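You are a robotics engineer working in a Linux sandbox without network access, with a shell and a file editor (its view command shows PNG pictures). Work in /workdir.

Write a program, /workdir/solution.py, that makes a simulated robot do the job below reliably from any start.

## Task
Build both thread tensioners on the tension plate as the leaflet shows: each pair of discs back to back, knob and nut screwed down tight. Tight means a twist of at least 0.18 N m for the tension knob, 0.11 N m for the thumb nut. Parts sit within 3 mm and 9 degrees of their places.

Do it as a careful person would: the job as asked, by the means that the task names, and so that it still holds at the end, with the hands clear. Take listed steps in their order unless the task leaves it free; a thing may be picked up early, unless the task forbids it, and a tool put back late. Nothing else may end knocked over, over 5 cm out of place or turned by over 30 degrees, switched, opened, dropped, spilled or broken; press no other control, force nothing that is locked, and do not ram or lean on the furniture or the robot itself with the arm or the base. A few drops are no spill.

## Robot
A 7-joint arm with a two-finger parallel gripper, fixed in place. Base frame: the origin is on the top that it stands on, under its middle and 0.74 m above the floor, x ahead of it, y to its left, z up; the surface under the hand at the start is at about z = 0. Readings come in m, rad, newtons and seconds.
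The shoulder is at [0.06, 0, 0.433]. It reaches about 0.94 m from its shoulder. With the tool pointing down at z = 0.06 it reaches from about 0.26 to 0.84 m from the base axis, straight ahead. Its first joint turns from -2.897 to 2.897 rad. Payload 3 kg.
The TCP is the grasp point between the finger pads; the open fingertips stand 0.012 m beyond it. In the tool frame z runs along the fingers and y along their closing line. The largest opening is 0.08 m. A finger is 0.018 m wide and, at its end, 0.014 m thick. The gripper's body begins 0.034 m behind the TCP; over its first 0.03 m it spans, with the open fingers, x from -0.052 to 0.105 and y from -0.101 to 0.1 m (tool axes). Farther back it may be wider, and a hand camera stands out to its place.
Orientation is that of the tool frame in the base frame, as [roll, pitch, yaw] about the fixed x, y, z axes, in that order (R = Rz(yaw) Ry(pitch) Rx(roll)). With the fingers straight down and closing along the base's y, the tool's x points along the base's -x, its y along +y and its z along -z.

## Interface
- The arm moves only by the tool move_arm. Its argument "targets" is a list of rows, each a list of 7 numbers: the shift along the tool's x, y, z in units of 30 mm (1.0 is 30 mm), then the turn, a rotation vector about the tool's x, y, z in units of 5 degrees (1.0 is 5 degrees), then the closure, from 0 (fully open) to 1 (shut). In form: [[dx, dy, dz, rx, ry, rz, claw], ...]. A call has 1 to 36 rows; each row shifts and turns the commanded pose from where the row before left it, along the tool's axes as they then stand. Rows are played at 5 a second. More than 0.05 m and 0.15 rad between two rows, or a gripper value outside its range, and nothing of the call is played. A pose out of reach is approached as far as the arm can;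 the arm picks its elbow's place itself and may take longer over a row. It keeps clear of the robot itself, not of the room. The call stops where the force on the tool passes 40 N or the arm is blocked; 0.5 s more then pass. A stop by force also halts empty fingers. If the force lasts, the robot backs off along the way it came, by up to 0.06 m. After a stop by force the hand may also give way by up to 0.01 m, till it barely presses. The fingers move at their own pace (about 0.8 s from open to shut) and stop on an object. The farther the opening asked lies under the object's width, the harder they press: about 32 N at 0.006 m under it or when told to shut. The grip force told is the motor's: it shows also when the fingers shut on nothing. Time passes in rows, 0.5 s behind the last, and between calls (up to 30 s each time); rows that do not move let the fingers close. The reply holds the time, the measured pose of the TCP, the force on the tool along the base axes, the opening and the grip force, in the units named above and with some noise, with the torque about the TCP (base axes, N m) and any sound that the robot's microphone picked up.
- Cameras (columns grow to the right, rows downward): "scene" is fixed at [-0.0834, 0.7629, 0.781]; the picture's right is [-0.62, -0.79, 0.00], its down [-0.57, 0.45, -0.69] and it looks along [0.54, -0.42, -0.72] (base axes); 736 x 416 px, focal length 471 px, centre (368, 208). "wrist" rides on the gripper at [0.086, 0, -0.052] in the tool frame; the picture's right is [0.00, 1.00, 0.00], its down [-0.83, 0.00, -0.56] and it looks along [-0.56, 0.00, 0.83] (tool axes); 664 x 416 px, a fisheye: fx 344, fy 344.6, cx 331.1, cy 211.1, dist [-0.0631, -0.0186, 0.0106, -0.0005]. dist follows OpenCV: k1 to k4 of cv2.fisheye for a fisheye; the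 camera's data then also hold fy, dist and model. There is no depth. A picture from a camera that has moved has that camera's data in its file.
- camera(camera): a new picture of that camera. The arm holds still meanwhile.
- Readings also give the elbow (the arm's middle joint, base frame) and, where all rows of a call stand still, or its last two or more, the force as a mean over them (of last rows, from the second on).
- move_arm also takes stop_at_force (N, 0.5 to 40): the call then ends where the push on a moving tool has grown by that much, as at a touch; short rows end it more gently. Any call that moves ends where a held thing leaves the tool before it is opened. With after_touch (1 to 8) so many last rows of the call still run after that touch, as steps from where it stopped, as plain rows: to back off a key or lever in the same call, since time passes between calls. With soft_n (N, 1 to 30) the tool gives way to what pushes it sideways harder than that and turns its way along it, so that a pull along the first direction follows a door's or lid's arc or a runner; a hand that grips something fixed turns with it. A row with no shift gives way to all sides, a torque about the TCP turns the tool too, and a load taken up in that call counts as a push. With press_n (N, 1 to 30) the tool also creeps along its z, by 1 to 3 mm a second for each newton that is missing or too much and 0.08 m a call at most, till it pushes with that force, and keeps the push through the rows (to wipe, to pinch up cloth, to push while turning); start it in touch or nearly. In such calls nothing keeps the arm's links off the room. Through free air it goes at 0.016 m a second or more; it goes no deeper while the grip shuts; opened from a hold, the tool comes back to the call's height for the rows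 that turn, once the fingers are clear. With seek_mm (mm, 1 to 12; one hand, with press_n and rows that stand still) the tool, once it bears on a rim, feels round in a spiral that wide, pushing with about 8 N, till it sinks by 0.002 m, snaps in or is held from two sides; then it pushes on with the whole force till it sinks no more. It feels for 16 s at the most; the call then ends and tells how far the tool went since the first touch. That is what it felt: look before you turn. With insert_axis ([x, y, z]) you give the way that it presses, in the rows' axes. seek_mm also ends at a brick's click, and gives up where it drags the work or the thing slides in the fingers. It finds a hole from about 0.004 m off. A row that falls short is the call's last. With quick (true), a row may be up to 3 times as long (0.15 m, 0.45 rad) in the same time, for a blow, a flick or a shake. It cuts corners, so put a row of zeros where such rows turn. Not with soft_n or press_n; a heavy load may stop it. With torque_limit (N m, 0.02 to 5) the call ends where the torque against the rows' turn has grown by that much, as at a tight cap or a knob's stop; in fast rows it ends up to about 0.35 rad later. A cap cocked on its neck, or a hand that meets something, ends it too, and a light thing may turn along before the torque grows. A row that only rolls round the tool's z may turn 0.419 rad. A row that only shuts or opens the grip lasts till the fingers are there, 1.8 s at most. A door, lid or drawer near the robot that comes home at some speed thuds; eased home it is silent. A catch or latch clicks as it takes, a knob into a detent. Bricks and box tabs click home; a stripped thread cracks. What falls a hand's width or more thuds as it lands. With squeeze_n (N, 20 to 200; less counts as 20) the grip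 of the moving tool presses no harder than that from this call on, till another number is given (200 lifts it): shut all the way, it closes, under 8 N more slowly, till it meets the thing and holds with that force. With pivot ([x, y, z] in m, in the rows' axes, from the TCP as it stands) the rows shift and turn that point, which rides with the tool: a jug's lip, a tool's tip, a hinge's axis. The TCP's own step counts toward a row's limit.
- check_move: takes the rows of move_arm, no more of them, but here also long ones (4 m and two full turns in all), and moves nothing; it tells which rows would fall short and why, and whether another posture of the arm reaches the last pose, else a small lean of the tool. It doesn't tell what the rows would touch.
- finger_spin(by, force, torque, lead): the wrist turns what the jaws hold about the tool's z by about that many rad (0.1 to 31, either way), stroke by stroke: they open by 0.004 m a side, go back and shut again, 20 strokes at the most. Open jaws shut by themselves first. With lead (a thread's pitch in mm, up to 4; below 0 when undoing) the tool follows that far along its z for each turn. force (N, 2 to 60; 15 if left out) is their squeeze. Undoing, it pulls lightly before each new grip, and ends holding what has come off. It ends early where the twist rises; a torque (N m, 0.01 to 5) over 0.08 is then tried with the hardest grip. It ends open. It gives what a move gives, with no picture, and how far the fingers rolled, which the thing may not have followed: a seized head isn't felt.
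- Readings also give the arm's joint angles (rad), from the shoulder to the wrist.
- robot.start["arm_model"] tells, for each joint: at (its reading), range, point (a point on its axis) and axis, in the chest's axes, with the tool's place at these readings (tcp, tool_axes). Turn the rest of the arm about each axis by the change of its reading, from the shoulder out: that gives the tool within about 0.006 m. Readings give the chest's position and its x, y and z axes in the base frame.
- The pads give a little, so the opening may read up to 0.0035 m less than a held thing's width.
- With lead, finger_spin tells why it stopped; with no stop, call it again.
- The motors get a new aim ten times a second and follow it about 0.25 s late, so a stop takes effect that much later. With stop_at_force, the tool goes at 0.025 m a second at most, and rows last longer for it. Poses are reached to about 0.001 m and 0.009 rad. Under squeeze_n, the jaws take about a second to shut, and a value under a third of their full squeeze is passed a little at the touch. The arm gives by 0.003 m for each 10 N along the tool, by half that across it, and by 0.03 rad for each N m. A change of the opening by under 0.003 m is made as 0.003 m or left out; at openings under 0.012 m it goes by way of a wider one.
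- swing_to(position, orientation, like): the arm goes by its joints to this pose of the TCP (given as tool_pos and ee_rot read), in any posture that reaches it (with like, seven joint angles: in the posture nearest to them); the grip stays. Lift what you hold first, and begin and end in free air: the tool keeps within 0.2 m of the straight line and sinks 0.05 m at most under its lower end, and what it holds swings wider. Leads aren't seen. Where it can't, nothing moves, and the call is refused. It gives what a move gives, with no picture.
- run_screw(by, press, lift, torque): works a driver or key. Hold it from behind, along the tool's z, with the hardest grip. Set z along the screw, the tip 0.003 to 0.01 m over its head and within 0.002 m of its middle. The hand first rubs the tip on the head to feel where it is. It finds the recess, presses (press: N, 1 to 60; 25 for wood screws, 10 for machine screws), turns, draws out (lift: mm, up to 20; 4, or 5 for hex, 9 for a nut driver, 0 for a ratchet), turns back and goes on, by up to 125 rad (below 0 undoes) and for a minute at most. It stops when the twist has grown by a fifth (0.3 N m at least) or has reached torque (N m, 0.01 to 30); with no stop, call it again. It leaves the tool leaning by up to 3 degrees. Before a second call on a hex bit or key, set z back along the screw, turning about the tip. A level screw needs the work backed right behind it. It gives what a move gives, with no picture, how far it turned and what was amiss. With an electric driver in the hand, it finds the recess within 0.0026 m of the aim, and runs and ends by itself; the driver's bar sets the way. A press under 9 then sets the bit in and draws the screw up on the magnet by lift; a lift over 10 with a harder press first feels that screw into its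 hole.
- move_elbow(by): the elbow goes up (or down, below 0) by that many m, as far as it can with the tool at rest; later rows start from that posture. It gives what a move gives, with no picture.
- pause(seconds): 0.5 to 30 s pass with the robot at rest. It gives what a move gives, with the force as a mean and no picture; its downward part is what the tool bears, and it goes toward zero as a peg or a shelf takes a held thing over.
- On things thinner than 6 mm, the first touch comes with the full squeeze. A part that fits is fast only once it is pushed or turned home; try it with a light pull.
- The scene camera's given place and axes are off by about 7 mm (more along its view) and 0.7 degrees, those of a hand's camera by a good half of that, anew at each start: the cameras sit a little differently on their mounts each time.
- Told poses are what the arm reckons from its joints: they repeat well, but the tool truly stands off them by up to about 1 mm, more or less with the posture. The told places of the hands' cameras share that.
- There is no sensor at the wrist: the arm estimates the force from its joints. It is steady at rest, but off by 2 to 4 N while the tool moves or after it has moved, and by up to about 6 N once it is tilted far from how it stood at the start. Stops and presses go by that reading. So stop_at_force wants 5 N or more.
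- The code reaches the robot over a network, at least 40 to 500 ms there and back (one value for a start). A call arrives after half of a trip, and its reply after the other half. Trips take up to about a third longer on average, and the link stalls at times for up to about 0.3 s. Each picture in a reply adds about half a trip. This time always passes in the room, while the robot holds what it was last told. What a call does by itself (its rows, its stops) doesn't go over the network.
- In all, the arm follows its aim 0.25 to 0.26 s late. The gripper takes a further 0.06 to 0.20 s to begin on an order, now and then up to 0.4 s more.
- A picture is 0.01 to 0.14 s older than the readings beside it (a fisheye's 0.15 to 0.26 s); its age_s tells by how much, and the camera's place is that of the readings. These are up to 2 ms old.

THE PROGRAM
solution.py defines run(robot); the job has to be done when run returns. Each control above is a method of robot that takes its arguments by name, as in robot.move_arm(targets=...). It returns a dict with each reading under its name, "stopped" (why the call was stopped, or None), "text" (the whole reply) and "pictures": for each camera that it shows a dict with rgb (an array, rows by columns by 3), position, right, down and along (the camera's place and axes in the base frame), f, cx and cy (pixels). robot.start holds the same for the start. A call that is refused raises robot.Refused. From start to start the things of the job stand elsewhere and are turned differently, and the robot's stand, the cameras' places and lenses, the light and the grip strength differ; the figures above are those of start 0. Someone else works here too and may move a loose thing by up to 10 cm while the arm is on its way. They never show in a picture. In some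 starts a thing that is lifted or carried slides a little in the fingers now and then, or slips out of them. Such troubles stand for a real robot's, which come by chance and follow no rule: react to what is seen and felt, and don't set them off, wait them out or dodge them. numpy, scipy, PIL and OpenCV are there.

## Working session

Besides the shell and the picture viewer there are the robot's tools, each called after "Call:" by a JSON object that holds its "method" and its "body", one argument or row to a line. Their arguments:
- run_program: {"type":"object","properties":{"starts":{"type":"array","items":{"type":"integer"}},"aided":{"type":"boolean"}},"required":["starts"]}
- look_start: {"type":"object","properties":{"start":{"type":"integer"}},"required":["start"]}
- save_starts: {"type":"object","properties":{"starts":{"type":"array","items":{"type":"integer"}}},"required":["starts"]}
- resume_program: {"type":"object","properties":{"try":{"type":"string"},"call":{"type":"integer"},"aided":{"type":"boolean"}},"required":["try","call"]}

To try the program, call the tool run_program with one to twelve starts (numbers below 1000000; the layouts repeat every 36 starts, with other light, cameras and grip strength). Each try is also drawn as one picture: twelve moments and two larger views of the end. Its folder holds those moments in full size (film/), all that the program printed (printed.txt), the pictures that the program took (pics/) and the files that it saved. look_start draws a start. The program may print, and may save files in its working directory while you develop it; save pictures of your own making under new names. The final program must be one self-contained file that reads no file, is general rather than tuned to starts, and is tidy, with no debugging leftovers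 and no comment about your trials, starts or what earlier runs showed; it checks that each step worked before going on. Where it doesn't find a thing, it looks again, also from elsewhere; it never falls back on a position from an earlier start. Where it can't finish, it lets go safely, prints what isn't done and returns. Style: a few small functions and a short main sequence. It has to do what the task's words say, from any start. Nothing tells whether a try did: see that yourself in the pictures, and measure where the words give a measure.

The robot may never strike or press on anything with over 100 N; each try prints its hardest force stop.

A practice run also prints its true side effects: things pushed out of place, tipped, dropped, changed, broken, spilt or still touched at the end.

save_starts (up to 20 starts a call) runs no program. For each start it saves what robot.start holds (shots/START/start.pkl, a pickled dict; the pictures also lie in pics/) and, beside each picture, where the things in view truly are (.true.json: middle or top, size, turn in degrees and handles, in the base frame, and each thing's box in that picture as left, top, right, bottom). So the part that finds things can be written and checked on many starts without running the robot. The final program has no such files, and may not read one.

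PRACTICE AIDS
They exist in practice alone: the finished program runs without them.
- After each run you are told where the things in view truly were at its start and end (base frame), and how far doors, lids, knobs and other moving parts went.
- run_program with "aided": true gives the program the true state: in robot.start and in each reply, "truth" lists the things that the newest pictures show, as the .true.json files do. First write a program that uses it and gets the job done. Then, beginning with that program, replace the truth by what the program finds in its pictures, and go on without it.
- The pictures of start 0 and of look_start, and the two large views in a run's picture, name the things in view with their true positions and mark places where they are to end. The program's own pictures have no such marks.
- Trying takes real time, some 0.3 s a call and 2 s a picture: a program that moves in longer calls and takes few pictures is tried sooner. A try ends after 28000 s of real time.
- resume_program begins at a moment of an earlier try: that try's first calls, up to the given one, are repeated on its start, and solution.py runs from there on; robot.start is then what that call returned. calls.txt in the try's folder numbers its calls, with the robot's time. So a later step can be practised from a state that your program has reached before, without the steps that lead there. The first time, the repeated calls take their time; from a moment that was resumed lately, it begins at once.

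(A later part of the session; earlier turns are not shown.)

```bash
cd /workdir && cat src/c_find.py src/d_parts.py
```

```text
# ---------------------------------------------------------------- finding the fixed things

def floor_grid(footing, half, step, z):
    ticks = np.arange(-half, half + step / 2, step)
    return to_world(footing, lattice(ticks, ticks, [z])).reshape(len(ticks), len(ticks), 3)


def from_above(view, grid):
    """A picture's tints on a level grid; the last layer tells where it shows the grid."""
    seen = view.shows(grid)[..., None].astype(np.float32)
    return np.dstack([sample(view.tint, view.pixels(grid)) * seen, seen])


def patch_means(layers, step, patches):
    """For every place on a grid, the mean tints of rectangles [x, y, half x, half y] around it."""
    means = []
    for x, y, half_x, half_y in np.array(patches) / step:
        sums = cv2.blur(layers, (2 * int(half_y) + 1, 2 * int(half_x) + 1))
        sums = cv2.warpAffine(sums, np.array([[1, 0, -y], [0, 1, -x]]), sums.shape[:2])
        means.append(sums[..., :3] / np.where(sums[..., 3:] > 0.3, sums[..., 3:], np.nan))
    return np.array(means)


def border(half, inset, width):
    x, y = half - inset
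    return [[x, 0, width, y], [-x, 0, width, y], [0, y, x, width], [0, -y, x, width]]


def plate_likeness(layers, step):
    """A pale sheet in a wooden frame, with two dark bosses."""
    spots = [[post.along, y, 0.006, 0.006] for y in (0, 0.025, -0.025) for post in (MAIN, PRE)]
    m = patch_means(layers, step, border(SHEET_HALF, -0.005, 0.004) + border(SHEET_HALF, 0.008, 0.006) + spots)
    frame = np.clip((m[:4, ..., 1] - m[4:8, ..., 1]) / 0.4, -1, 1)
    bosses = np.clip((np.minimum(m[10:12, ..., 0], m[12:14, ..., 0]) - m[8:10, ..., 0]) / 0.5, -1, 1)
    return np.nan_to_num(np.r_[frame, bosses]).mean(0)


def board_likeness(layers, step):
    """A rectangle that is redder than the table around it."""
    m = patch_means(layers, step, border(BOARD_HALF, 0.006, 0.006) + border(BOARD_HALF, -0.006, 0.006))
    return np.nan_to_num(np.tanh((m[:4, ..., 1] - m[4:, ..., 1]) / 0.15)).mean(0)


def best_footings(likeness, layers, grid, yaws, count):
    """The best matches on an unturned grid as (score, footing), well apart from each other."""
    size, step = grid.shape[:2], grid[1, 0, 0] - grid[0, 0, 0]
    scores = []
    for yaw in yaws:
        turn = cv2.getRotationMatrix2D([(size[0] - 1) / 2] * 2, -np.degrees(yaw), 1)
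        score = likeness(cv2.warpAffine(layers, turn, size), step)
        scores.append(cv2.warpAffine(score, turn, size, flags=cv2.WARP_INVERSE_MAP))
    scores, found = np.array(scores), []
    for _ in range(count):
        k, i, j = np.unravel_index(scores.argmax(), scores.shape)
        found.append((scores[k, i, j], np.r_[grid[i, j, :2], yaws[k]]))
        scores[:, np.linalg.norm(grid - grid[i, j], axis=-1) < 0.14] = -1
    return found


def plate_guesses(view, centre, half, step):
    grid = floor_grid([*centre[:2], 0], half, step, SHEET_Z)
    return best_footings(plate_likeness, from_above(view, grid), grid, np.radians(np.arange(0, 180, 5)), 3)


def rectangle(half, z):
    corners = np.c_[half * [[1, 1], [1, -1], [-1, -1], [-1, 1]], np.full(4, z)]
    return np.vstack([line(corners[i - 1], corners[i], 24) for i in range(4)])


def placed_outline(footing, outline):
    return np.c_[to_world(footing, outline[:, :3]), to_world([0, 0, footing[2]], outline[:, 3:])]


def board_outline(view, board):
    """A board's upper edges; those count that stand against the table."""
    outline = placed_outline(board, rectangle(BOARD_HALF, BOARD_Z))
    behind = (np.cross(UP, outline[:, 3:]) * (view.place - outline[:, :3])).sum(1) < 0.03
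    return outline, behind & view.shows(outline[:, :3])


def find_boards(views, plate):
    grid = floor_grid([*plate[:2], 0], 0.48, 0.003, BOARD_Z)
    beside = from_slab(plate, PLINTH_HALF, 1, grid) > 0.01
    layers = sum(from_above(view, grid) for view in views) * beside[..., None]
    layers /= np.maximum(layers[..., 3:], 1)
    return [fit_edges(views, board_outline, footing, [0.005, 0.005, 0.03], (8, 5, 3))[0]
            for score, footing in best_footings(board_likeness, layers, grid, np.radians(np.arange(0, 180, 3)), 2)
            if score > 0.5]


def leaflet_likeness(views, footings, gap):
    """A leaning, pale sheet: how well its four sides stand out, for many footings at once."""
    across, up = np.linspace(-0.9, 0.9, 12) * LEAFLET_HALF, np.linspace(0.05, 0.95, 12) * LEAFLET_TOP
    sides = np.array([[lattice(across, [g]), lattice(across, [LEAFLET_TOP - g]),
                       lattice([g - LEAFLET_HALF], up), lattice([LEAFLET_HALF - g], up)] for g in (gap, -gap)])
    x, z = sides[..., 0], sides[..., 1]
    y = z * LEAFLET_LEAN / LEAFLET_TOP
    at_x, at_y, yaw = np.atleast_2d(footings).T[..., None, None, None]
    points = np.stack(np.broadcast_arrays(at_x + np.cos(yaw) * x - np.sin(yaw) * y,
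                                          at_y + np.sin(yaw) * x + np.cos(yaw) * y, z), -1)
    score = 0
    for view in views:
        paleness = cv2.medianBlur(view.tint[..., 0] - 2 * view.tint[..., 1], 5)
        values, seen = sample(paleness, view.pixels(points)), view.shows(points).all(1)
        usual = np.median(values[:, 0], axis=(1, 2), keepdims=True)
        step = np.tanh((values[:, 0] - values[:, 1]) / 0.2) - 0.5 * np.tanh(abs(values[:, 0] - usual) / 0.4)
        score = score + (step * seen).mean((1, 2)) / len(views)
    return score


def refit_leaflet(views, footing):
    for gap in (0.016, 0.011, 0.007, 0.004):
        near = footing + gap * lattice(*[np.linspace(-1.2, 1.2, 5)] * 3) * [1, 1, 4]
        footing = near[leaflet_likeness(views, near, gap).argmax()]
    return footing


def find_leaflet(views, plate):
    """The footing of the leaflet's lower edge, on either long side of the plate."""
    nearby = lattice(np.arange(-0.24, 0.25, 0.02), np.arange(0.06, 0.38, 0.016), np.radians(np.arange(-24, 25, 6)))
    footings = np.vstack([np.c_[to_world(plate + [0, 0, turn], nearby)[:, :2], nearby[:, 2] + plate[2] + turn]
                          for turn in (0, np.pi)])
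    fits = [refit_leaflet(views, f) for f in footings[np.argsort(-leaflet_likeness(views, footings, 0.02))[:4]]]
    return fits[leaflet_likeness(views, fits, 0.007).argmax()]


# ---------------------------------------------------------------- finding the parts
# A part's centre is the middle of the band that the fingers take; its axis points up once mounted.

Part = namedtuple("Part", "kind centre axis score views", defaults=[()])


def best_first(parts):
    return sorted(parts, key=lambda part: -part.score)


def axis_of(tilt, heading):
    return np.stack([np.sin(tilt) * np.cos(heading), np.sin(tilt) * np.sin(heading), np.cos(tilt)], -1)


def reach_down(kind, axis):
    """How far a part with this axis reaches below its centre."""
    rims = [(kind.band / 2, kind.radius), (-kind.band / 2, kind.radius),
            (kind.top, kind.bore), (kind.bottom, kind.hub or kind.bore)]
    return max(radius * np.hypot(*axis[:2]) - along * axis[2] for along, radius in rims)


def leaning(axis):
    return 0.2 < abs(axis[2]) < 0.999


def oddness(kind, centre, axis):
    """What is taken off the score of an unusual way to rest."""
    if leaning(axis):
        return 0.03 if kind is RING else 0.15
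    return 0.015 * (axis[2] < 0.9) + 0.1 * (kind.pegged and abs(centre[2] + kind.mouths[0] - PEG_SEAT) > 0.001)


def rests(kind, floors):
    """The ways a part may have come to rest, as its axis and the heights of its centre."""
    level = floors[floors != PEG_SEAT]
    if kind.pegged and PEG_SEAT in floors:
        yield UP, [PEG_SEAT - kind.mouths[0]]
    for axis in (UP,) if kind.either_way or kind.pegged else (UP, -UP):
        yield axis, level + reach_down(kind, axis)
    if kind.band < 0.6 * kind.radius:
        for axis in axis_of(*lattice([0.25, 0.55], np.radians(np.arange(0, 360, 36))).T):
            yield axis, level[0] + np.arange(0, 0.011, 0.0025) + reach_down(kind, axis)
    else:
        for axis in axis_of(*np.radians(lattice([90], np.arange(0, 180 if kind.either_way else 360, 15))).T):
            yield axis, level + reach_down(kind, axis)


def freedoms(axis):
    """The small changes [shift, change of axis] that a resting part allows."""
    shifts = np.c_[np.diag([0.001, 0.001, 0.001 if leaning(axis) else 0.0001]), np.zeros((3, 3))]
    if abs(axis[2]) > 0.999:
        return shifts
    aside = unit(np.cross(UP, axis))
    turns = [0.08 * aside, (0.08 if leaning(axis) else 0.03) * np.cross(axis, aside)]
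    return np.vstack([shifts, np.c_[np.zeros((2, 3)), turns]])


def cues(view, kind, white):
    """Layers that tell how hue changes towards the kind's, how edges run and how alike the colour is."""
    def slopes(image):
        return np.stack([cv2.Sobel(image, -1, dx, 1 - dx) / 8 for dx in (1, 0)], -1)

    if view.edges is None:
        x, y = np.moveaxis(slopes(cv2.GaussianBlur(view.tint, (0, 0), 0.8) * np.float32([1, 0.8, 0.5])), -1, 0)
        tensor = cv2.GaussianBlur(np.stack([x * x - y * y, 2 * x * y, x * x + y * y], -1).sum(2), (0, 0), 1.0)
        view.edges = tensor[..., :2] / (tensor[..., 2:] + 0.025 * np.sqrt(tensor[..., 2:]) + 1e-9)
    off = np.linalg.norm(cv2.GaussianBlur(view.tint[..., 1:], (0, 0), 1.0) - np.float32(white + kind.hue), axis=-1)
    off /= np.float32(np.linalg.norm(WOOD_HUE - kind.hue))
    rise = slopes(off)
    rise /= np.hypot(np.linalg.norm(rise, axis=-1, keepdims=True), 0.1)
    return np.dstack([rise, view.edges, 1 - 2 * np.clip(off - 0.2, 0, 0.8)])


def pattern(view, kind, centre, axis):
    """Pixel offsets from the part's centre, and the weights that the cues have there."""
    rims = cylinder(view.place, centre - axis * kind.band / 2, centre + axis * kind.band / 2, kind.radius, 16, kind.taper)
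    facing = unit(view.place - centre) @ axis
    u = unit(np.cross(np.cross(axis, view.place - centre), axis))
    v = np.cross(axis, u)
    rims[1][:, :3] -= 0.0006 * u
    wall, around, front = kind.wall, np.linspace(0, 6, 12), np.linspace(-1, 1, 7)
    smooth = abs(facing) if kind.ribs == "around" else wall
    pieces = [(rims[0], wall, smooth), (rims[1], wall, wall), (rims[2], 1, 1), (rims[3], 1 - wall, 1 - wall / 2)]
    if kind.hub and facing < 0.6:
        hub = cylinder(view.place, centre + axis * kind.bottom, centre - axis * kind.band / 2, kind.hub, 10)
        pieces += [(hub[i], 0.3, 1) for i in ((0, 1) if facing > 0 else (0, 2, 3))]
    if facing < -0.4 or facing > 0.4 and not kind.hub:
        mouth = centre + axis * kind.mouths[int(facing > 0)]
        pieces.append((arc(mouth, kind.bore * u, kind.bore * v, around), 0, 1))
    if kind.ribs:
        ribs = np.vstack([arc(centre + axis * kind.band * k, kind.radius * u, kind.radius * v, front)
                          for k in (-0.25, 0, 0.25)])
        ribs[:, 3:] = axis if kind.ribs == "along" else ribs[:, 3:]
        pieces.append((ribs, 0, 1 - facing ** 2))
    uv, normal = drawn(view, np.vstack([piece[0] for piece in pieces]))
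    border, edge = np.vstack([np.tile(piece[1:], (len(piece[0]), 1)) for piece in pieces]).T
    offsets = uv - view.pixels(centre)
    x, y = normal.T * np.sign((normal * offsets).sum(1))
    border, edge, none = border / border.sum(), edge / edge.sum(), 0 * x
    weights = np.c_[0.3 * border * x, 0.3 * border * y, 0.5 * edge * (x * x - y * y), edge * x * y, none]
    inner = np.c_[none, none, none, none, 0.2 * border][border > 0]
    return np.vstack([offsets, 0.7 * offsets[border > 0]]), np.vstack([weights, inner]).astype(np.float32)


class Matcher:
    """Tells where in some pictures a part of one kind fits best."""

    def __init__(self, kind, views, white):
        self.kind, self.views = kind, views
        self.layers = [cues(view, kind, white) for view in views]

    def scores(self, centres, axis):
        """How well the part fits at each of some centres that lie close together."""
        total = 0
        for view, layers in zip(self.views, self.layers):
            offsets, weights = pattern(view, self.kind, centres.mean(0), axis)
            values = sample(layers, view.pixels(centres)[:, None] + offsets)
            total += values.reshape(len(centres), -1) @ weights.ravel()
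        return total / len(self.views)

    def rough(self, spot, floors):
        """The best fit near the spot for each way of resting."""
        around = lattice(*[np.arange(-0.018, 0.0181, 0.0015)] * 2, [0])
        around = around[np.linalg.norm(around, axis=1) < 0.018] + spot * [1, 1, 0]
        for axis, heights in rests(self.kind, floors):
            centres = np.vstack([around + height * UP for height in heights])
            scores = self.scores(centres, axis) - oddness(self.kind, centres[0], axis)
            yield Part(self.kind, centres[scores.argmax()], axis, scores.max())

    def refine(self, part, changes):
        """The best fit nearby, among blends of some changes [shift, change of axis]."""
        def placed(x):
            return part.centre + x @ changes[:, :3], unit(part.axis + x @ changes[:, 3:])

        def cost(x):
            centre, axis = placed(x)
            return 0.001 * x @ x - self.scores(centre[None], axis)[0]

        steps = np.vstack([np.zeros(len(changes)), np.eye(len(changes))])
        best = minimize(cost, steps[0], method="Nelder-Mead",
                        options={"initial_simplex": steps, "xatol": 0.05, "fatol": 1e-3})
        return Part(self.kind, *placed(best.x), -best.fun - oddness(*part[:3]))


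def identify(views, white, kinds, spot, floors):
    """The part that fits best near a spot."""
    matchers = {kind: Matcher(kind, views, white) for kind in kinds}
    searches = {kind: matcher.rough(spot, floors) for kind, matcher in matchers.items()}
    fits = best_first(next(search) for search in searches.values())
    fits = best_first(fits + [other for fit in fits if fit.score > fits[0].score - 0.2 for other in searches[fit.kind]])
    return best_first(matchers[fit.kind].refine(fit, freedoms(fit.axis))
                      for fit in fits[:8] if fit.score > fits[0].score - 0.15)[0]
```

```bash
cd /workdir && cat src/e_arm.py src/f_setup.py src/g_stock.py
```

```text
# ---------------------------------------------------------------- the room around the arm

def link_frames(joints):
    """The places and axes of the forearm's end and of the tool, for rows of joint angles."""
    upper = Rotation.from_euler("ZYZ", joints[:, :3])
    fore = upper * Rotation.from_euler("Y", joints[:, 3:4])
    wrist = fore * Rotation.from_euler("Z", joints[:, 4:5])
    knuckle = wrist * Rotation.from_euler("Y", joints[:, 5:6])
    tool = knuckle * Rotation.from_euler("Z", joints[:, 6:])
    place = SHOULDER + upper.apply(UPPER_ARM) + fore.apply(FOREARM)
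    return (place, wrist.as_matrix()), (place + knuckle.apply(HAND), tool.as_matrix())


def postures(poses):
    """Elbow-up joint angles for each pose, with the wrist swung to many sides; nan if out of range."""
    swing = np.tile(WRIST_SWINGS, len(poses))[:, None]
    poses = np.repeat(poses, len(WRIST_SWINGS), 0)
    tool = axes_of(poses)
    z, out = tool[:, :, 2], poses[:, :3] - SHOULDER
    x = unit(np.cross(np.cross(UP, out - HAND[2] * z), z))
    x = np.cos(swing) * x + np.sin(swing) * np.cross(z, x)
    knuckle = Rotation.from_matrix(np.stack([x, np.cross(z, x), z], -1))
    wx, wy, wz = (knuckle.inv().apply(out) - HAND).T
    a, b = np.linalg.norm([UPPER_ARM, FOREARM], axis=1)
    side = np.sign(np.cos(swing[:, 0]))
    with np.errstate(invalid="ignore"):
        q4 = np.arccos((wx ** 2 + wy ** 2 + wz ** 2 - a * a - b * b) / (2 * a * b))
        q4 += np.arcsin(UPPER_ARM[0] / a) - np.arcsin(FOREARM[0] / b)
        along = FOREARM[2] + UPPER_ARM[0] * np.sin(q4) + UPPER_ARM[2] * np.cos(q4)
        q6 = -np.arctan2(wx, wz) - side * np.arccos(along / np.hypot(wx, wz))
    q5 = np.arctan2(wy, -wx * np.cos(q6) - wz * np.sin(q6))
    q7 = np.arctan2(-(tool[:, :, 1] * x).sum(1), (tool[:, :, 0] * x).sum(1))
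    upper = (knuckle * Rotation.from_euler("YZY", -np.nan_to_num(np.c_[q6, q5, q4], nan=1))).as_matrix()
    lean = np.sign(-upper[:, 2, 0])
    joints = np.c_[np.arctan2(lean * upper[:, 1, 2], lean * upper[:, 0, 2]), lean * np.arccos(upper[:, 2, 2]),
                   np.arctan2(lean * upper[:, 2, 1], -lean * upper[:, 2, 0]), q4, q5, q6, q7]
    joints = JOINTS_LOW + (joints - JOINTS_LOW) % (2 * np.pi)
    joints[~(joints < JOINTS_HIGH).all(1)] = np.nan
    return joints.reshape(-1, len(WRIST_SWINGS), 7)


def hand_balls(opening):
    """Balls [x, y, z, radius] in the tool's axes that stand for the fingers, hand and cameras."""
    half = opening / 2
    finger = np.vstack([lattice([-0.0092, 0, 0.0092], half + np.array([0, 0.007, 0.014]), [0.012, 0.002, -0.008], [0]),
                        [0, half + 0.016, -0.026, 0.012]])
    return np.vstack([finger, finger * [1, -1, 1, 1],
                      lattice([-0.009, 0.009], np.linspace(-0.09, 0.09, 13), [-0.047], [0.013]),
                      lattice([0], np.linspace(-0.078, 0.078, 7), [-0.078], [0.028]),
                      lattice([-0.046], [-0.018, 0, 0.018], [-0.05, -0.07, -0.09], [0.008]),
                      [[-0.032, 0, -0.062, 0.02], [0.095, 0, -0.063, 0.027], [0.06, 0, -0.085, 0.02]],
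                      [[0, 0, -0.13, 0.052], [-0.065, 0, -0.125, 0.035], [0, 0, -0.18, 0.06], [0, 0, -0.24, 0.06]]])


def bulk(part):
    """Upright cylinders [x, y, top, radius] that enclose a part."""
    kind, top = part.kind, part.centre[2] + reach_down(part.kind, -part.axis)
    return [[*(part.centre + along * part.axis)[:2], top, kind.radius + 0.001]
            for along in ((0.7 * kind.bottom, 0, 0.7 * kind.top) if part.axis[2] < 0.999 else (0,))]


class Room:
    """What is known to stand on the table."""

    def __init__(self):
        self.plate = self.leaflet = None
        self.rise, self.boards = 0, []
        self.loose, self.mounted = {}, {}

    def tip(self, post):
        return to_world(self.plate, [post.along, 0, post.top + self.rise])

    @property
    def pegs(self):
        return np.reshape([to_world(board, lattice(*PEG_ROWS, [PEG_TOP])) for board in self.boards], (-1, 3))

    def floors(self, spot, within):
        """The heights of the surfaces near a spot, the lowest level one first."""
        board = min([from_slab(board, BOARD_HALF, 1, spot) for board in self.boards], default=1)
        plinth = from_slab(self.plate, PLINTH_HALF, 1, spot)
        peg = np.linalg.norm(self.pegs[:, :2] - spot[:2], axis=1).min(initial=1)
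        return np.array([0, BOARD_Z, SHEET_Z, PEG_SEAT])[np.array([-min(board, plinth), board, plinth, peg]) < within]

    def from_tall(self, points, underside=0.07):
        """The distance from the robot's stand and from the leaflet."""
        stand = box_distance(points, [-0.21, -0.135, underside], [0.145, 0.213, 0.1])
        column = np.maximum(np.linalg.norm(points[..., :2] - [0.04, 0], axis=-1) - 0.09, points[..., 2] - 0.3)
        if self.leaflet is None:
            return np.minimum(column, points[..., 2] - LEAFLET_TOP)
        local = to_local(self.leaflet, points)
        leaflet = np.maximum(box_distance(local, [-LEAFLET_HALF, 0, -1], [LEAFLET_HALF, 0.2, LEAFLET_TOP]),
                             local @ unit(np.array([0, -LEAFLET_TOP, LEAFLET_LEAN])))
        return np.minimum.reduce([stand, column, leaflet - 0.008])

    def from_floor(self, points):
        """The distance from the table, the peg boards and the plate with its tabs."""
        slabs = [(board, BOARD_HALF + 0.0015, BOARD_Z) for board in self.boards]
        if self.plate is not None:
            slabs += [(self.plate, PLINTH_HALF, SHEET_Z), (self.plate, TABS_HALF, 0.005)]
        return np.minimum.reduce([points[..., 2]] + [from_slab(*slab, points) for slab in slabs])

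    def from_things(self, points):
        """The distance from the parts, pegs, posts and the thread guide."""
        if self.plate is None:
            return points[..., 2]
        things = [[*self.tip(post), post.radius - 0.001] for post in (MAIN, PRE)]
        things += [[*peg, 0.006] for peg in [*self.pegs, to_world(self.plate, GUIDE_TOP)]]
        things += [bulk(part) for part in [*self.loose.values(), *self.mounted.values()]]
        distance = np.full(points.shape[:-1], 1.0)
        low = points[..., 2] < 0.16
        px, py, pz = points[low].T
        distance[low] = reduce(np.minimum, (np.maximum(np.sqrt((px - x) ** 2 + (py - y) ** 2) - radius, pz - top)
                                            for x, y, top, radius in np.vstack(things)))
        return distance

    def clearance(self, places, axes, balls):
        """For each placing of the balls, their least gap to what is known here."""
        points = places[:, None] + balls[:, :3] @ axes.swapaxes(1, 2)
        distance = np.minimum.reduce([self.from_tall(points), self.from_floor(points), self.from_things(points)])
        return (distance - balls[:, 3]).min(1)

    def in_sight(self, eyes, points):
        """Whether the stand, the leaflet and the plate leave the lines of sight free."""
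        free = True
        for share in np.linspace(0.15, 0.9, 11) ** 2:
            way = points + share * (eyes - points)
            free = free & (self.from_tall(way, 0) > 0.002) & (from_slab(self.plate, PLINTH_HALF, SHEET_Z, way) > 0)
        return free


# ---------------------------------------------------------------- moving

def drawn_in(pose, height, level):
    """A pose above this one; with level, upright and in the middle of the arm's reach."""
    out = pose[:2] - SHOULDER[:2]
    place = SHOULDER[:2] + unit(out) * np.clip(np.linalg.norm(out), 0.34, 0.66) if level else pose[:2]
    return np.r_[place, max(pose[2], height), pose[3], pose[4:] * (not level)]


class Arm:
    """The robot's controls in poses, kept clear of the room."""

    def __init__(self, robot):
        self.robot, self.state, self.room = robot, robot.start, Room()
        self.opening, self.hold = OPEN, None
        self.mount, self.white = np.zeros(6), np.zeros(2)

    @property
    def pose(self):
        return pose_from(self.state["tool_pos"], Rotation.from_euler("xyz", self.state["ee_rot"]).as_matrix())

    @property
    def joints(self):
        return np.array(self.state["joint angles"])

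    def rows(self, by, step=0.04, rest=0):
        count, claw = int(np.linalg.norm(by) / step) + 1, 1 - self.opening / OPEN
        row = np.r_[by @ axes_of(self.pose) / count / 0.03, 0, 0, 0, claw].tolist()
        return [row] * count + [[0] * 6 + row[6:]] * rest

    def can_shift(self, by):
        return "would fall short" not in self.robot.check_move(targets=self.rows(by, 0.015))

    def shift(self, by, step=0.02, rest=0, touch=None):
        """Moves the tool in a straight line. With touch (N), tells whether that push ended the move."""
        options = {"stop_at_force": touch} if touch else {}
        self.state = self.robot.move_arm(targets=self.rows(by, step, rest), **options)
        if self.state["stopped"] and not touch:
            raise Trouble(self.state["stopped"])
        return bool(self.state["stopped"])

    def settle(self, place, within=0.0003):
        """Takes out what is left of the error in the tool's place."""
        for _ in range(5):
            error = place - self.pose[:3]
            if np.linalg.norm(error * [1, 1, 0.4]) < within:
                break
            self.shift(error)

    def jaws(self, opening):
        """Sets the opening (0 shuts) and gives the width reached."""
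        self.opening = min(opening, OPEN)
        self.shift(np.zeros(3), rest=1)
        return self.state["width"]

    def gaps(self, joints):
        """For each posture, the least gap between the hand or forearm and the room."""
        wrist, tool = link_frames(joints)
        balls = hand_balls(self.state["width"])
        if self.hold:
            balls = np.vstack([balls, [*self.hold.centre, max(self.hold.kind.radius, -self.hold.kind.bottom)]])
        return np.minimum(self.room.clearance(*wrist, FOREARM_BALLS), self.room.clearance(*tool, balls))

    def ranked(self, poses, costs, gap, balls):
        """The poses that are in reach and leave the gap, as (index, joints), the cheapest first."""
        gaps = self.room.clearance(poses[:, :3], axes_of(poses), balls)
        free, costs = np.flatnonzero(gaps > gap), costs + 0.001 / np.maximum(gaps - min(gap - CLEAR, 0), CLEAR)
        if not len(free):
            return []
        joints = postures(poses[free])
        good = ~np.isnan(joints[..., 0])
        strain = np.full(good.shape, np.inf)
        if good.any():
            q = joints[good]
            slack = np.minimum(q - JOINTS_LOW, JOINTS_HIGH - q).min(1)
            room = self.room.clearance(*link_frames(q)[0], FOREARM_BALLS)
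            strain[good] = (0.3 * abs(q[:, 2]) + 0.15 * q[:, 4] ** 2 + 0.04 * abs(q - self.joints).max(1)
                            + 2 * np.maximum(0.15 - slack, 0) + 10 * np.maximum(0.03 - room, 0)
                            + np.where(room > 0.005, 0, np.inf))
        total = costs[free] + strain.min(1)
        return [(free[i], joints[i, strain[i].argmin()]) for i in np.argsort(total) if np.isfinite(total[i])]

    def swing_time(self, start, end, margin):
        """A measure of how long the swing between two postures takes; inf if it is not clear."""
        path = np.linspace(start, end, int(abs(end - start) @ [25, 25, 15, 15, 8, 8, 6]) + 3)
        places = link_frames(path)[1][0]
        stray = np.linalg.norm(places - np.linspace(places[0], places[-1], len(path)), axis=1).max()
        sag = places[[0, -1], 2].min() - places[:, 2].min()
        clear = stray < 0.17 and sag < 0.035 and self.gaps(path).min() > margin
        return 1 + abs(end - start).max() if clear else np.inf

    def route(self, goal):
        """Postures that lead to the goal posture clear of the room, or none."""
        stops = [self.joints, goal]
        now, then = self.gaps(np.array(stops))
        margin = min(0.015, now - 0.003, max(then - 0.003, 0))
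        if np.isfinite(self.swing_time(*stops, margin)):
            return [goal]
        for end, height, level in product(stops[:2], (0.14, 0.22, 0.34), (False, True)):
            place, axes = link_frames(end[None])[1]
            above = postures(drawn_in(pose_from(place[0], axes[0]), height, level)[None])[0]
            if not np.isnan(above).all():
                stops.append(above[np.nanargmin(abs(above - end).sum(1))])
        times = [[self.swing_time(a, b, margin) if i < j else np.inf for j, b in enumerate(stops)]
                 for i, a in enumerate(stops)]
        onward = shortest_path(np.array(times), directed=False, indices=1, return_predecessors=True)[1]
        route, at = [], onward[0]
        while at >= 0:
            route.append(stops[at])
            at = onward[at]
        return route

    def go(self, goal):
        """Swings to a posture; tells whether there was a way."""
        route = self.route(goal)
        for joints in route:
            place, axes = link_frames(joints[None])[1]
            try:
                self.state = self.robot.swing_to(position=place[0].tolist(), like=joints.tolist(),
                                                 orientation=Rotation.from_matrix(axes[0]).as_euler("xyz").tolist())
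            except self.robot.Refused:
                return False
            if self.state["stopped"]:
                raise Trouble(self.state["stopped"])
        return bool(route)

    def picture(self):
        self.state = self.robot.pause(seconds=0.5)
        picture = self.robot.camera(camera="wrist")["pictures"]["wrist"]
        return View(picture, self.pose, self.state["width"], self.mount)

    def look_at(self, point, distance, headings=None, elevation=1.3):
        """A picture of the point from about that distance and elevation, near one of the headings."""
        if self.opening < OPEN:
            self.jaws(OPEN)
        heading, pitch, aside, scale = lattice(HEADINGS, [0, 0.3, 0.6], [-0.3, 0, 0.15], [1, 1.25, 1.6]).T
        poses = np.c_[np.zeros((len(pitch), 3)), heading, pitch, 0 * pitch]
        axes = axes_of(poses)
        rays = np.einsum("nij,nj->ni", axes @ CAMERA_AXES, np.c_[0 * aside, np.sin(aside), np.cos(aside)])
        eyes = point - rays * distance * scale[:, None]
        poses[:, :3] = eyes - axes @ CAMERA_PLACE
        costs = abs(np.arcsin(-rays[:, 2]) - elevation) + 0.5 * abs(aside) + 0.3 * pitch + scale
        if headings is not None:
            costs += 0.7 * np.arccos(np.cos(heading[:, None] - headings).max(1))
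        if self.room.leaflet is not None:
            around = lattice([-0.008, 0.008], [-0.008, 0.008], [-0.008]) + point
            costs += 3 * np.mean(~self.room.in_sight(eyes[:, None], around), 1) + 3 * ~self.room.in_sight(eyes, point)
        for _, joints in self.ranked(poses, costs, 0.018, hand_balls(OPEN))[:12]:
            if self.go(joints):
                return self.picture()
        raise Trouble("there is no clear way to look there")


# ---------------------------------------------------------------- getting to know the place

def plate_outline(view, plate, rise, with_posts):
    pieces, eye = [rectangle(SHEET_HALF, SHEET_Z)], to_local(plate, view.place)
    for post in (MAIN, PRE)[:2 * with_posts]:
        foot, neck, tip = (np.array([post.along, 0, z]) for z in (SHEET_Z, BOSS_Z, post.top - CHAMFER))
        pieces += cylinder(eye, foot, neck, post.boss_radius)[:2] + cylinder(eye, neck, tip, post.radius)[::2]
    return placed_outline(plate, np.vstack(pieces) + [0, 0, rise, 0, 0, 0])


def pads_outline(view):
    """The edges of the dark finger pads."""
    pieces = []
    for side in (-1, 1):
        inner, outer = side * (view.width / 2 + 0.0015), side * (view.width / 2 + PAD_THICK)
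        corners = [[PAD_HALF, inner, PAD_END], [PAD_HALF, outer, PAD_END], [PAD_HALF, outer, PAD_START],
                   [-PAD_HALF, outer, PAD_START], [-PAD_HALF, inner, PAD_START]]
        pieces += [line(corners[i], corners[i + 1], 8) for i in (0, 1, 3)]
    outline = np.vstack(pieces)
    return np.c_[outline[:, :3] @ view.tool.T + view.pose[:3], outline[:, 3:] @ view.tool.T]


def find_plate(arm):
    """Finds the plate and the leaflet roughly, from high up."""
    scene = View(arm.robot.camera(camera="scene")["pictures"]["scene"])
    guesses = [footing for _, footing in plate_guesses(scene, [0.35, 0], 0.6, 0.006)]
    for guess in guesses + [0.55 * np.array([np.cos(a), np.sin(a)]) for a in (0, 0.6, 1.2, -0.6, -1.2)]:
        with suppress(Trouble):
            view = arm.look_at(np.r_[guess[:2], SHEET_Z], 0.38, elevation=1.45)
            score, plate = plate_guesses(view, guess, 0.3, 0.003)[0]
            if score > 0.6:
                leaflet = find_leaflet([scene, view], plate)
                views = [view, arm.look_at(np.r_[leaflet[:2], 0], 0.45, [leaflet[2] + np.pi / 2])]
                arm.room.leaflet = leaflet = find_leaflet([scene, *views], plate)
                arm.room.plate = plate + [0, 0, np.pi * (np.cos(leaflet[2] - plate[2]) < 0)]
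                return views
    raise Trouble("the tension plate is not to be seen")


def measure_plate(arm):
    """Measures the plate's place, and with it how the hand camera sits, from several sides."""
    room, far_views = arm.room, find_plate(arm)
    centre = to_world(room.plate, [0, 0, BOSS_Z])
    outward = np.arctan2(centre[1], centre[0] - SHOULDER[0])
    views = [arm.look_at(centre, 0.16, [outward + twist], elevation)
             for twist, elevation in ((-1.5, 1.0), (-0.4, 1.5), (0.7, 1.0), (1.8, 1.3), (2.9, 1.0))]
    for view in views:
        view.pads = pads_outline(view)

    def model(view, numbers, with_posts):
        view.remount(numbers[:6])
        outline = plate_outline(view, numbers[6:9], numbers[9], with_posts)
        return np.vstack([outline, view.pads]), np.r_[view.shows(outline[:, :3]), np.ones(len(view.pads))]

    numbers = np.r_[arm.mount, room.plate, 0]
    spread = np.array([0.004] * 3 + [0.007] * 3 + [0.01, 0.01, 0.05, 0.001])
    for with_posts, reaches in ((False, (24, 16, 10, 6, 4)), (True, (3, 2, 2))):
        numbers, share = fit_edges(views, partial(model, with_posts=with_posts), numbers, spread, reaches)
    if share < 0.6:
        raise Trouble("the plate could not be measured")
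    arm.mount, room.plate, room.rise = numbers[:6], numbers[6:9], numbers[9]
    room.leaflet = refit_leaflet([view.remount(arm.mount) for view in far_views + views], room.leaflet)
    sheet = to_world(room.plate, lattice(np.linspace(-0.08, 0.08, 20), np.linspace(-0.033, 0.033, 9), [SHEET_Z]))
    arm.white = np.median(np.vstack([sample(view.tint, view.pixels(sheet))[view.shows(sheet), 1:] for view in views]), 0)


def well_seen(view, room, points):
    seen = view.shows(points) & (unit(view.place - points)[..., 2] > 0.6)
    seen[seen] = room.in_sight(view.place, points[seen])
    return seen


def overview(arm):
    """Pictures that together show the table around the plate about twice over."""
    room, views = arm.room, []
    points = to_world(room.plate, lattice(np.arange(-0.45, 0.46, 0.03), np.arange(-0.27, 0.22, 0.03), [0.03]))
    points = points[(apart(points, SHOULDER) < 0.9) & (room.from_tall(points, 0) > 0.015)]
    near = np.exp(-(apart(points[:, None], points) / 0.12) ** 2)
    need = np.ones(len(points))
    for _ in range(15):
        gain = need * (near @ need) / (1 + apart(points, arm.pose))
        if gain.max() < 0.4:
            break
        need *= 1 - 0.7 * near[gain.argmax()] ** 4
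        with suppress(Trouble):
            views.append(arm.look_at(points[gain.argmax()], 0.28 if gain.max() > 3 else 0.2))
            need[np.all([well_seen(views[-1], room, points + aside)
                         for aside in lattice([-0.01, 0.01], [-0.01, 0.01], [0])], 0)] *= 0.15
    return views


# ---------------------------------------------------------------- keeping track of the parts

def strangeness(views, room, grid):
    """How much the colour at each place of a grid differs from that around it, long edges left out."""
    total = 1e-9
    for view in views:
        seen = well_seen(view, room, grid)
        tint = (sample(view.tint, view.pixels(grid)) - [4, 0, 0]) * [30, 100, 100]
        tint = np.clip(tint + 110, 0, 255).astype(np.uint8)
        weight = seen / np.linalg.norm(view.place - grid, axis=-1) ** 6
        total += np.dstack([tint - cv2.medianBlur(tint, 31).astype(float), seen]) * weight[..., None]
    off = cv2.GaussianBlur(total[..., :3] / total[..., 3:], (0, 0), 1.5)
    off[..., 1] -= np.clip(off[..., 1], 0, 40)
    strength = np.linalg.norm(off, axis=-1).astype(np.float32)
    strokes = [cv2.line(np.zeros((31, 31), np.uint8), (k, 0), (30 - k, 30), 1) for k in range(0, 31, 3)]
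    return strength - np.max([cv2.morphologyEx(strength, cv2.MORPH_OPEN, np.ascontiguousarray(kernel))
                              for stroke in strokes for kernel in (stroke, stroke.T)], 0)


def strange_spots(views, room):
    """Spots where a part may lie, the most striking first."""
    grid = floor_grid(room.plate, 0.56, 0.002, 0.012)[:, 110:-110]
    plinth = from_slab(room.plate, PLINTH_HALF, 1, grid)
    for board in room.boards:
        grid[from_slab(board, BOARD_HALF, 1, grid) < 0, 2] = PEG_SEAT
    grid[plinth < 0, 2] = SHEET_Z + 0.004
    cluttered = (plinth < 0.003) | (from_slab(room.plate, TABS_HALF, 1, grid) < 0.003) | (room.from_tall(grid) < 0.008)
    strength = strangeness(views, room, grid) * np.where(cluttered, 0.3, 1) * (apart(grid, SHOULDER) < 0.92)
    return grid[strength > 4][np.argsort(-strength[strength > 4])]


def inspect(arm, spot, kinds, pairs):
    """What lies at a spot, judged from a pair of close pictures, and from more if it lies oddly."""
    def shown(view):
        around = spot + lattice([-0.02, 0.02], [-0.02, 0.02], [0])
        return view.shows(around).all() and arm.room.in_sight(view.place, around).all()

    views = next((pair for at, pair in pairs if apart(at, spot) < 0.045 and all(map(shown, pair))
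                  or apart(at, spot) < 0.02), None)
    if views is None:
        first = arm.look_at(spot, 0.14, elevation=1.2)
        views = [first, arm.look_at(spot, 0.14, first.pose[3] + np.array([1.5, -1.5]), 0.95)]
        pairs.append((spot, views))
    part = identify(views, arm.white, kinds, spot, arm.room.floors(spot, 0.02))
    if part.score > FAIR and (part.axis[2] < 0.999 or part.score < SURE):
        ends = heading_of(part.axis) + np.array([[0.4], [0.4 + np.pi]])
        views = views + [arm.look_at(part.centre, 0.13, heading, 0.85) for heading in ends]
        part = identify(views, arm.white, kinds, part.centre, arm.room.floors(part.centre, 0.008))
    return part, views


def search(arm, wanted):
    """Surveys the table and inspects what stands out, until the wanted kinds are all found."""
    room, pairs, views = arm.room, [], overview(arm)
    room.boards = find_boards(views, room.plate)
    spots = strange_spots(views, room)
    for _ in range(40):
        sure = [part for part in room.loose.values() if part.score > SURE] + list(room.mounted.values())
        for part in sure:
            spots = spots[apart(spots, part.centre) > part.kind.radius + 0.009]
        kinds = [kind for kind in KINDS if all(kind is not part.kind for part in sure)]
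        if not len(spots) or not set(wanted) & set(kinds):
            return
        with suppress(Trouble):
            part, views = inspect(arm, spots[0], kinds, pairs)
            rivals = [other for other in room.loose.values() if other.kind is part.kind
                      or apart(other.centre, part.centre) < 0.8 * max(other.kind.radius, part.kind.radius)]
            if part.score > max([FAIR] + [other.score for other in rivals]):
                for other in rivals:
                    del room.loose[other.kind]
                room.loose[part.kind] = part._replace(views=views)
        spots = spots[apart(spots, spots[0]) > 0.012]
```

```bash
cd /workdir && cat dev/hook.py dev/lib.py dev/ed.py dev/t21.py dev/t22.py
```

```text
# ======== dev hook
import pickle as _pk, sys as _sys, time as _time, traceback as _tb
np.set_printoptions(suppress=True, linewidth=200, precision=4)
_META = []; _SW = []
_run = run
class _Spy:
    def __init__(s, r): s._r = r; s.last = r.start; s.n = 0
    def __getattr__(s, k):
        f = getattr(s._r, k)
        if k in ('start', 'Refused'): return f
        def g(**a):
            try: out = f(**a); s.n += 1
            except s._r.Refused as e:
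                log('refused', k, str(e)[:200], np.round(a.get('like', 0), 2)); raise
            if k == 'swing_to':
                dq = np.array(out['joint angles']) - a['like']
                _SW.append((abs(np.array(s.last['joint angles']) - a['like']).max(), out['time_s'] - s.last['time_s'], abs(dq).max(), np.linalg.norm(np.array(out['tool_pos']) - a['position']),
                            (Rotation.from_euler('xyz', out['ee_rot']) * Rotation.from_euler('xyz', a['orientation']).inv()).magnitude()))
                if abs(dq).max() > .3: log('posture off', s.n, dq.round(2), np.round(a['like'], 2))
            if isinstance(out, dict) and 'tool_pos' in out:
                s.last = out
                if out.get('stopped'): log('  stopped', k, out['stopped'])
                if out.get('sound'): log('SOUND', out['sound'])
            if k == 'camera': s.shot = out
            return out
        return g
_pic = Arm.picture
def _picture(s):
    if len(_META) > 190 or s.state["time_s"] > 1500: raise SystemError("dev limit")
    v = _pic(s)
    st = [f.name for f in _tb.extract_stack()[-6:-1]]
    _META.append(dict(tag=getattr(s, 'tag', None), stack=st, pose=v.pose, width=v.width, mount=s.mount.copy(), n=s.robot.n,
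                      lens={k: x for k, x in v.lens.items() if k != 'rgb'}, truth=s.robot.shot.get('truth'), t=s.state['time_s'],
                      room=_pk.loads(_pk.dumps({k: x for k, x in s.room.__dict__.items() if k in ('plate','leaflet','rise','boards')})), q=s.state['joint angles'], white=s.white,
                      loose=[(p.kind.name, *p[1:4]) for p in s.room.loose.values()], mounted=[p.name for p in s.room.mounted],
                      hold=getattr(s, 'hold', None) and (s.hold.kind.name, *s.hold[1:3])))
    v.index = len(_META) - 1
    if getattr(s, 'hold', None) and _META[-1]['truth']:
        t = min(_META[-1]['truth'], key=lambda t: np.linalg.norm(t['centre'] - v.pose[:3]) + (t['size'][0] > .05) + ('post' in t['name'])); k = s.hold.kind
        log('   true in hand', t['name'], ((t['centre'] - v.pose[:3]) @ v.tool - s.hold.centre - s.hold.axis * (k.top + k.bottom) / 2) * 1e3, t['tilt'], 'pic', v.index)
    return v
Arm.picture = _picture
_LOG = []; _ROB = []
def log(*a):
    f = lambda x: np.round(x, 4 if abs(x) < .1 else 2) if isinstance(x, (float, np.floating)) else np.round(x, 2) if isinstance(x, np.ndarray) else x
    line = f'{_ROB[0].n:4d} {_ROB[0].last["time_s"]:6.0f} ' + ' '.join(str(f(x)) for x in a).replace('\n', ' | '); _LOG.append(line)
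    if str(a[0]).isupper(): print(line[:200])
_inspect = inspect
def inspect(arm, spot, kinds, pairs):
    part, views = _inspect(arm, spot, kinds, pairs); k = part.kind
    T = _META[views[0].index]['truth']; e = ''
    if T:
        c = part.centre + part.axis * (k.top + k.bottom) / 2
        t = min(T, key=lambda t: np.linalg.norm(t['centre'] - c)); e = (t['name'], ((c - t['centre']) * 1e3).round(1).tolist(), t['tilt'])
    log('inspect', spot.round(3).tolist(), k.name, part.score, 'tilt', round(np.degrees(np.arccos(part.axis[2]))), [v.index for v in views], e)
    return part, views
def run(robot):
    t0 = _time.process_time(); w0 = _time.time()
    spy = _Spy(robot); _ROB.append(spy)
    try: _run(spy)
    except SystemError as e: print(e)
    finally:
        open('log.txt', 'w').write('\n'.join(_LOG) + '\n')
        np.save('swings.npy', _SW); _pk.dump(_META, open('meta.pkl', 'wb'))
        print('cpu', round(_time.process_time() - t0), 'wall', round(_time.time() - w0), 'sim', spy.last['time_s'], 'calls', spy.n, 'pics', len(_META))
import pickle,json,glob,sys,time,os
os.chdir('/workdir')
for _f in sorted(glob.glob('/workdir/src/[a-z]_*.py')): exec(compile(open(_f).read(),_f,'exec'))
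np.set_printoptions(suppress=True,linewidth=200,precision=4)
def rundir(n):
    a=str(n).split(":"); return sorted(glob.glob(f"runs/{int(a[0]):03d}_start"+(a[1] if len(a)>1 else "*")))[0]
def load(n,sel=lambda m:True):
    d=rundir(n); M=pickle.load(open(d+'/meta.pkl','rb')); F=sorted(glob.glob(d+'/pics/*_wrist.png'),key=lambda f:int(f.split('/')[-1].split('_')[0]))[-len(M):]
    out=[]
    for i,(m,f) in enumerate(zip(M,F)):
        m['i']=i
        if sel(m):
            v=View(dict(m['lens'],rgb=cv2.imread(f)[:,:,::-1].copy()),m['pose'],m['width'],m['mount']); v.m=m; out.append(v)
    return out
def room_of(m):
    r=Room(); r.__dict__.update(m['room']); return r
def truth(s):
    T={}
    for c in ('scene','wrist'):
        for t in json.load(open(f'shots/{s}/pics/000_{c}.true.json'))['things']: T[(t['name'],tuple(t['centre']))]=t
    return list(T.values())
def bgr(v,gamma=.75): return (255*(v.lens['rgb'][:,:,::-1]/255.)**gamma).astype(np.uint8)
def crop(v,X,w=50,h=50,k=3,draw=None,text=None,flip=True):
    c=np.clip(v.pixels(np.array(X,float)).round().astype(int),-100,[760,510])
    im=cv2.copyMakeBorder(bgr(v),400,400,400,400,0)[c[1]+400-h:c[1]+400+h,c[0]+400-w:c[0]+400+w]
    im=cv2.resize(im,None,fx=k,fy=k,interpolation=cv2.INTER_CUBIC)
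    if draw is not None:
        for q in (v.pixels(draw[:,:3])-c+[w,h]+.5)*k-.5: cv2.circle(im,tuple(int(a) for a in q.round()),0 if k<3 else 1,(0,255,0),-1)
    im=np.ascontiguousarray(im[::-1,::-1]) if flip else im
    if text:
        for j,t in enumerate(str(text).split('\n')): cv2.putText(im,t,(2,11+12*j),0,.38,(0,0,0),3);cv2.putText(im,t,(2,11+12*j),0,.38,(0,255,255),1)
    return im
def full(v,draw=None,k=1,text=None):
    im=bgr(v).copy()
    if k!=1: im=cv2.resize(im,None,fx=k,fy=k,interpolation=cv2.INTER_AREA)
    if draw is not None:
        for q in v.pixels(draw[:,:3])*k: cv2.circle(im,tuple(int(a) for a in q.round()),1,(0,255,0),-1)
    if text: cv2.putText(im,str(text),(2,12),0,.45,(0,255,255),1)
    return im
def grid(ims,n,path='v/a.png'):
    ims=list(ims)
    while len(ims)%n: ims.append(ims[0]*0)
    cv2.imwrite(path,np.vstack([np.hstack(ims[i:i+n]) for i in range(0,len(ims),n)]))
RUNS='12 13:1 13:4 13:8 13:21 13:33 14:5 14:7 14:10 14:19 14:20 14:22 14:24 14:29 14:30 15:6 15:13 15:18 15:15 15:32'.split()
def all_truth(r):
    T={}
    for m in pickle.load(open(rundir(r)+'/meta.pkl','rb')):
        for t in m['truth']: T[t['name'],t['tilt']>170 if 'board' not in t['name'] else t['yaw']]=t
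    return list(T.values())
def is_part(t): return t['size'][0]<.05 and any(k in t['name'] for k in('felt','disc','collar','spring','ring','knob','nut'))
def kind_of(t):
    n=t['name']; d=t['tilt']>90
    return {'felt washer':FELT,'large tension disc':LARGE_DOME if d else LARGE_DISH,'small tension disc':SMALL_DOME if d else SMALL_DISH,'pressure collar':COLLAR,'large coil spring':LARGE_SPRING,'small coil spring':SMALL_SPRING,'scale ring':RING,'tension knob':KNOB,'thumb nut':NUT}[n]
def white_of(V,room):
    P=to_world(room.plate,lattice(np.linspace(-.08,.08,20),np.linspace(-.033,.033,9),[.028]))
    return np.median(np.vstack([sample(v.tint,v.remount(V[-1].m['mount']).pixels(P))[v.shows(P)] for v in V if v.m['tag']=='plate']),0)[1:]
def pairs(V):
    D={}
    for v in V:
        if v.m['tag'][0]=='near': D.setdefault(str(v.m['tag'][1]),[]).append(v)
    return [(vs[0].m['tag'][1],vs) for vs in D.values() if len(vs)==2]
def floors_at(room,c):
    d=min(box_distance(to_local(b,np.r_[c[:2],0]),[*-BOARD_HALF,-1],[*BOARD_HALF,1]) for b in room.boards)
    return np.array([0.]*int(d>-.015)+[BOARD_Z]*int(d<.015))
def log(*a): print(*a)
KN={k.name:k for k in KINDS}
class FakeRobot:
    start={'joint angles':[0,-.27,0,2.7,0,.68,0],'width':.04,'tool_pos':[.4,0,.3],'ee_rot':[3.14,0,3.14]}
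def room_of(m):
    r=Room(); r.__dict__.update(m['room'])
    r.loose={KN[p[0]]:Part(KN[p[0]],*p[1:]) for p in m.get('loose',[])}
    for n in m.get('mounted',[]):
        k=KN[n]; post=MAIN if k in MAIN.stack else PRE; r.mounted[k]=Part(k,np.r_[r.tip(post)[:2],seat(post,k)],UP,1)
    return r
def first_truth(r):
    T={}
    for m in pickle.load(open(rundir(r)+'/meta.pkl','rb'))[:15]:
        for t in m['truth']:
            if is_part(t): T[kind_of(t)]=t
    return T
def sub(f,a,b):
    f='/workdir/'+f; s=open(f).read(); assert a in s,(f,a); open(f,'w').write(s.replace(a,b))
def between(f,a,b,new):
    f='/workdir/'+f; s=open(f).read(); i=s.index(a); j=s.index(b,i) if b else len(s); open(f,'w').write(s[:i]+new+s[j:])
from lib import *
def arm_at(r,n):
    M=pickle.load(open(rundir(r)+'/meta.pkl','rb')); m=[m for m in M if m['n']<=n][-1]
    arm=Arm(FakeRobot); arm.room=room_of(m); arm.state=dict(arm.state,width=m['width']); arm.state['joint angles']=m['q']; return arm,m
if __name__=='__main__':
    arm,m=arm_at('16:9',1857); q=np.array([[.27,.47,-.01,2.59,.01,.03,-1.36]]); r=arm.room
    (wp,wa),(p,a)=link_frames(q); print(p,to_local(r.leaflet,p),to_local(r.plate,p),arm.gaps(q),m['width'])
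    B=hand_balls(m['width']); P=p[0]+B[:,:3]@a[0].T
    for f in (r.from_tall,r.from_things): d=f(P)-B[:,3]; print(d.min(),B[d.argmin()])
    B=FOREARM_BALLS; P=wp[0]+B[:,:3]@wa[0].T; print(r.from_tall(P)-B[:,3],to_local(r.leaflet,P))
    print([t for t in m['truth'] if t['name']=='leaflet'],to_world(r.leaflet,[0,.0965,0]),np.degrees(r.leaflet[2]))
    for run,n,k in (('16:3',891,NUT),('16:9',733,RING),('16:10',999,SMALL_SPRING)):
        arm,m=arm_at(run,n); print(run,[p for p in m['loose'] if p[0]==k.name])
from t21 import *
import lib
BB=pickle.load(open('/tmp/boards.pkl','rb'))
def why(arm,k,endwise=False,skew=0):
    room=arm.room; part=room.loose.pop(k); op=2*k.radius+LEEWAY
    lib.ways=lambda *a:a[1:3]; P,c=grasps(arm,part,endwise,skew); lib.ways=ways
    B=hand_balls(op); pts=P[:,None,:3]+B[:,:3]@axes_of(P).swapaxes(1,2)
    G=np.array([f(pts)-B[:,3] for f in (room.from_tall,room.from_floor,room.from_things)]); g=G.min(2)
    ik=~np.isnan(postures(P)[...,0]).all(1)
    print(k.name,part.centre,part.axis,'plate',to_local(room.plate,part.centre),'leaf',to_local(room.leaflet,part.centre),len(P),'ik',ik.sum(),'free',(g>.0008).sum(1),(g.min(0)>.0008).sum(),'both',(ik&(g.min(0)>.0008)).sum(),len(arm.ranked(P,c,.0008,B)),len(list(grasps(arm,part,endwise,skew))))
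    for i in np.argsort(-(g.min(0)-~ik))[:3]:
        path=np.linspace(P[i,:3],P[i,:3]+slanting(P[i]),8)
        print('  ',np.degrees(P[i,3:]).round(),in_hand(P[i],part).centre,g[:,i],B[G[:,i].min(0).argmin()],room.clearance(path,np.tile(axes_of(P[i]),(8,1,1)),B))
if __name__=='__main__':
  for r,k in (('15:13',LARGE_SPRING),('15:18',KNOB)):
    V=load(r,lambda m:m['i']==12); arm=Arm(FakeRobot); arm.room=room=room_of(V[-1].m); room.boards=BB[r]
    t=[t for t in all_truth(r) if t['name']=='leaflet'][0]; y=np.radians(t['yaw']); room.leaflet=np.r_[to_world([*t['centre'][:2],y],[0,-.0965,0])[:2],y]
    room.loose={KN[p[0]]:Part(KN[p[0]],*p[1:]) for p in pickle.load(open(f'/tmp/parts{r}.pkl','rb')) if KINDS.index(KN[p[0]])>=KINDS.index(k)}
    why(arm,k)
```

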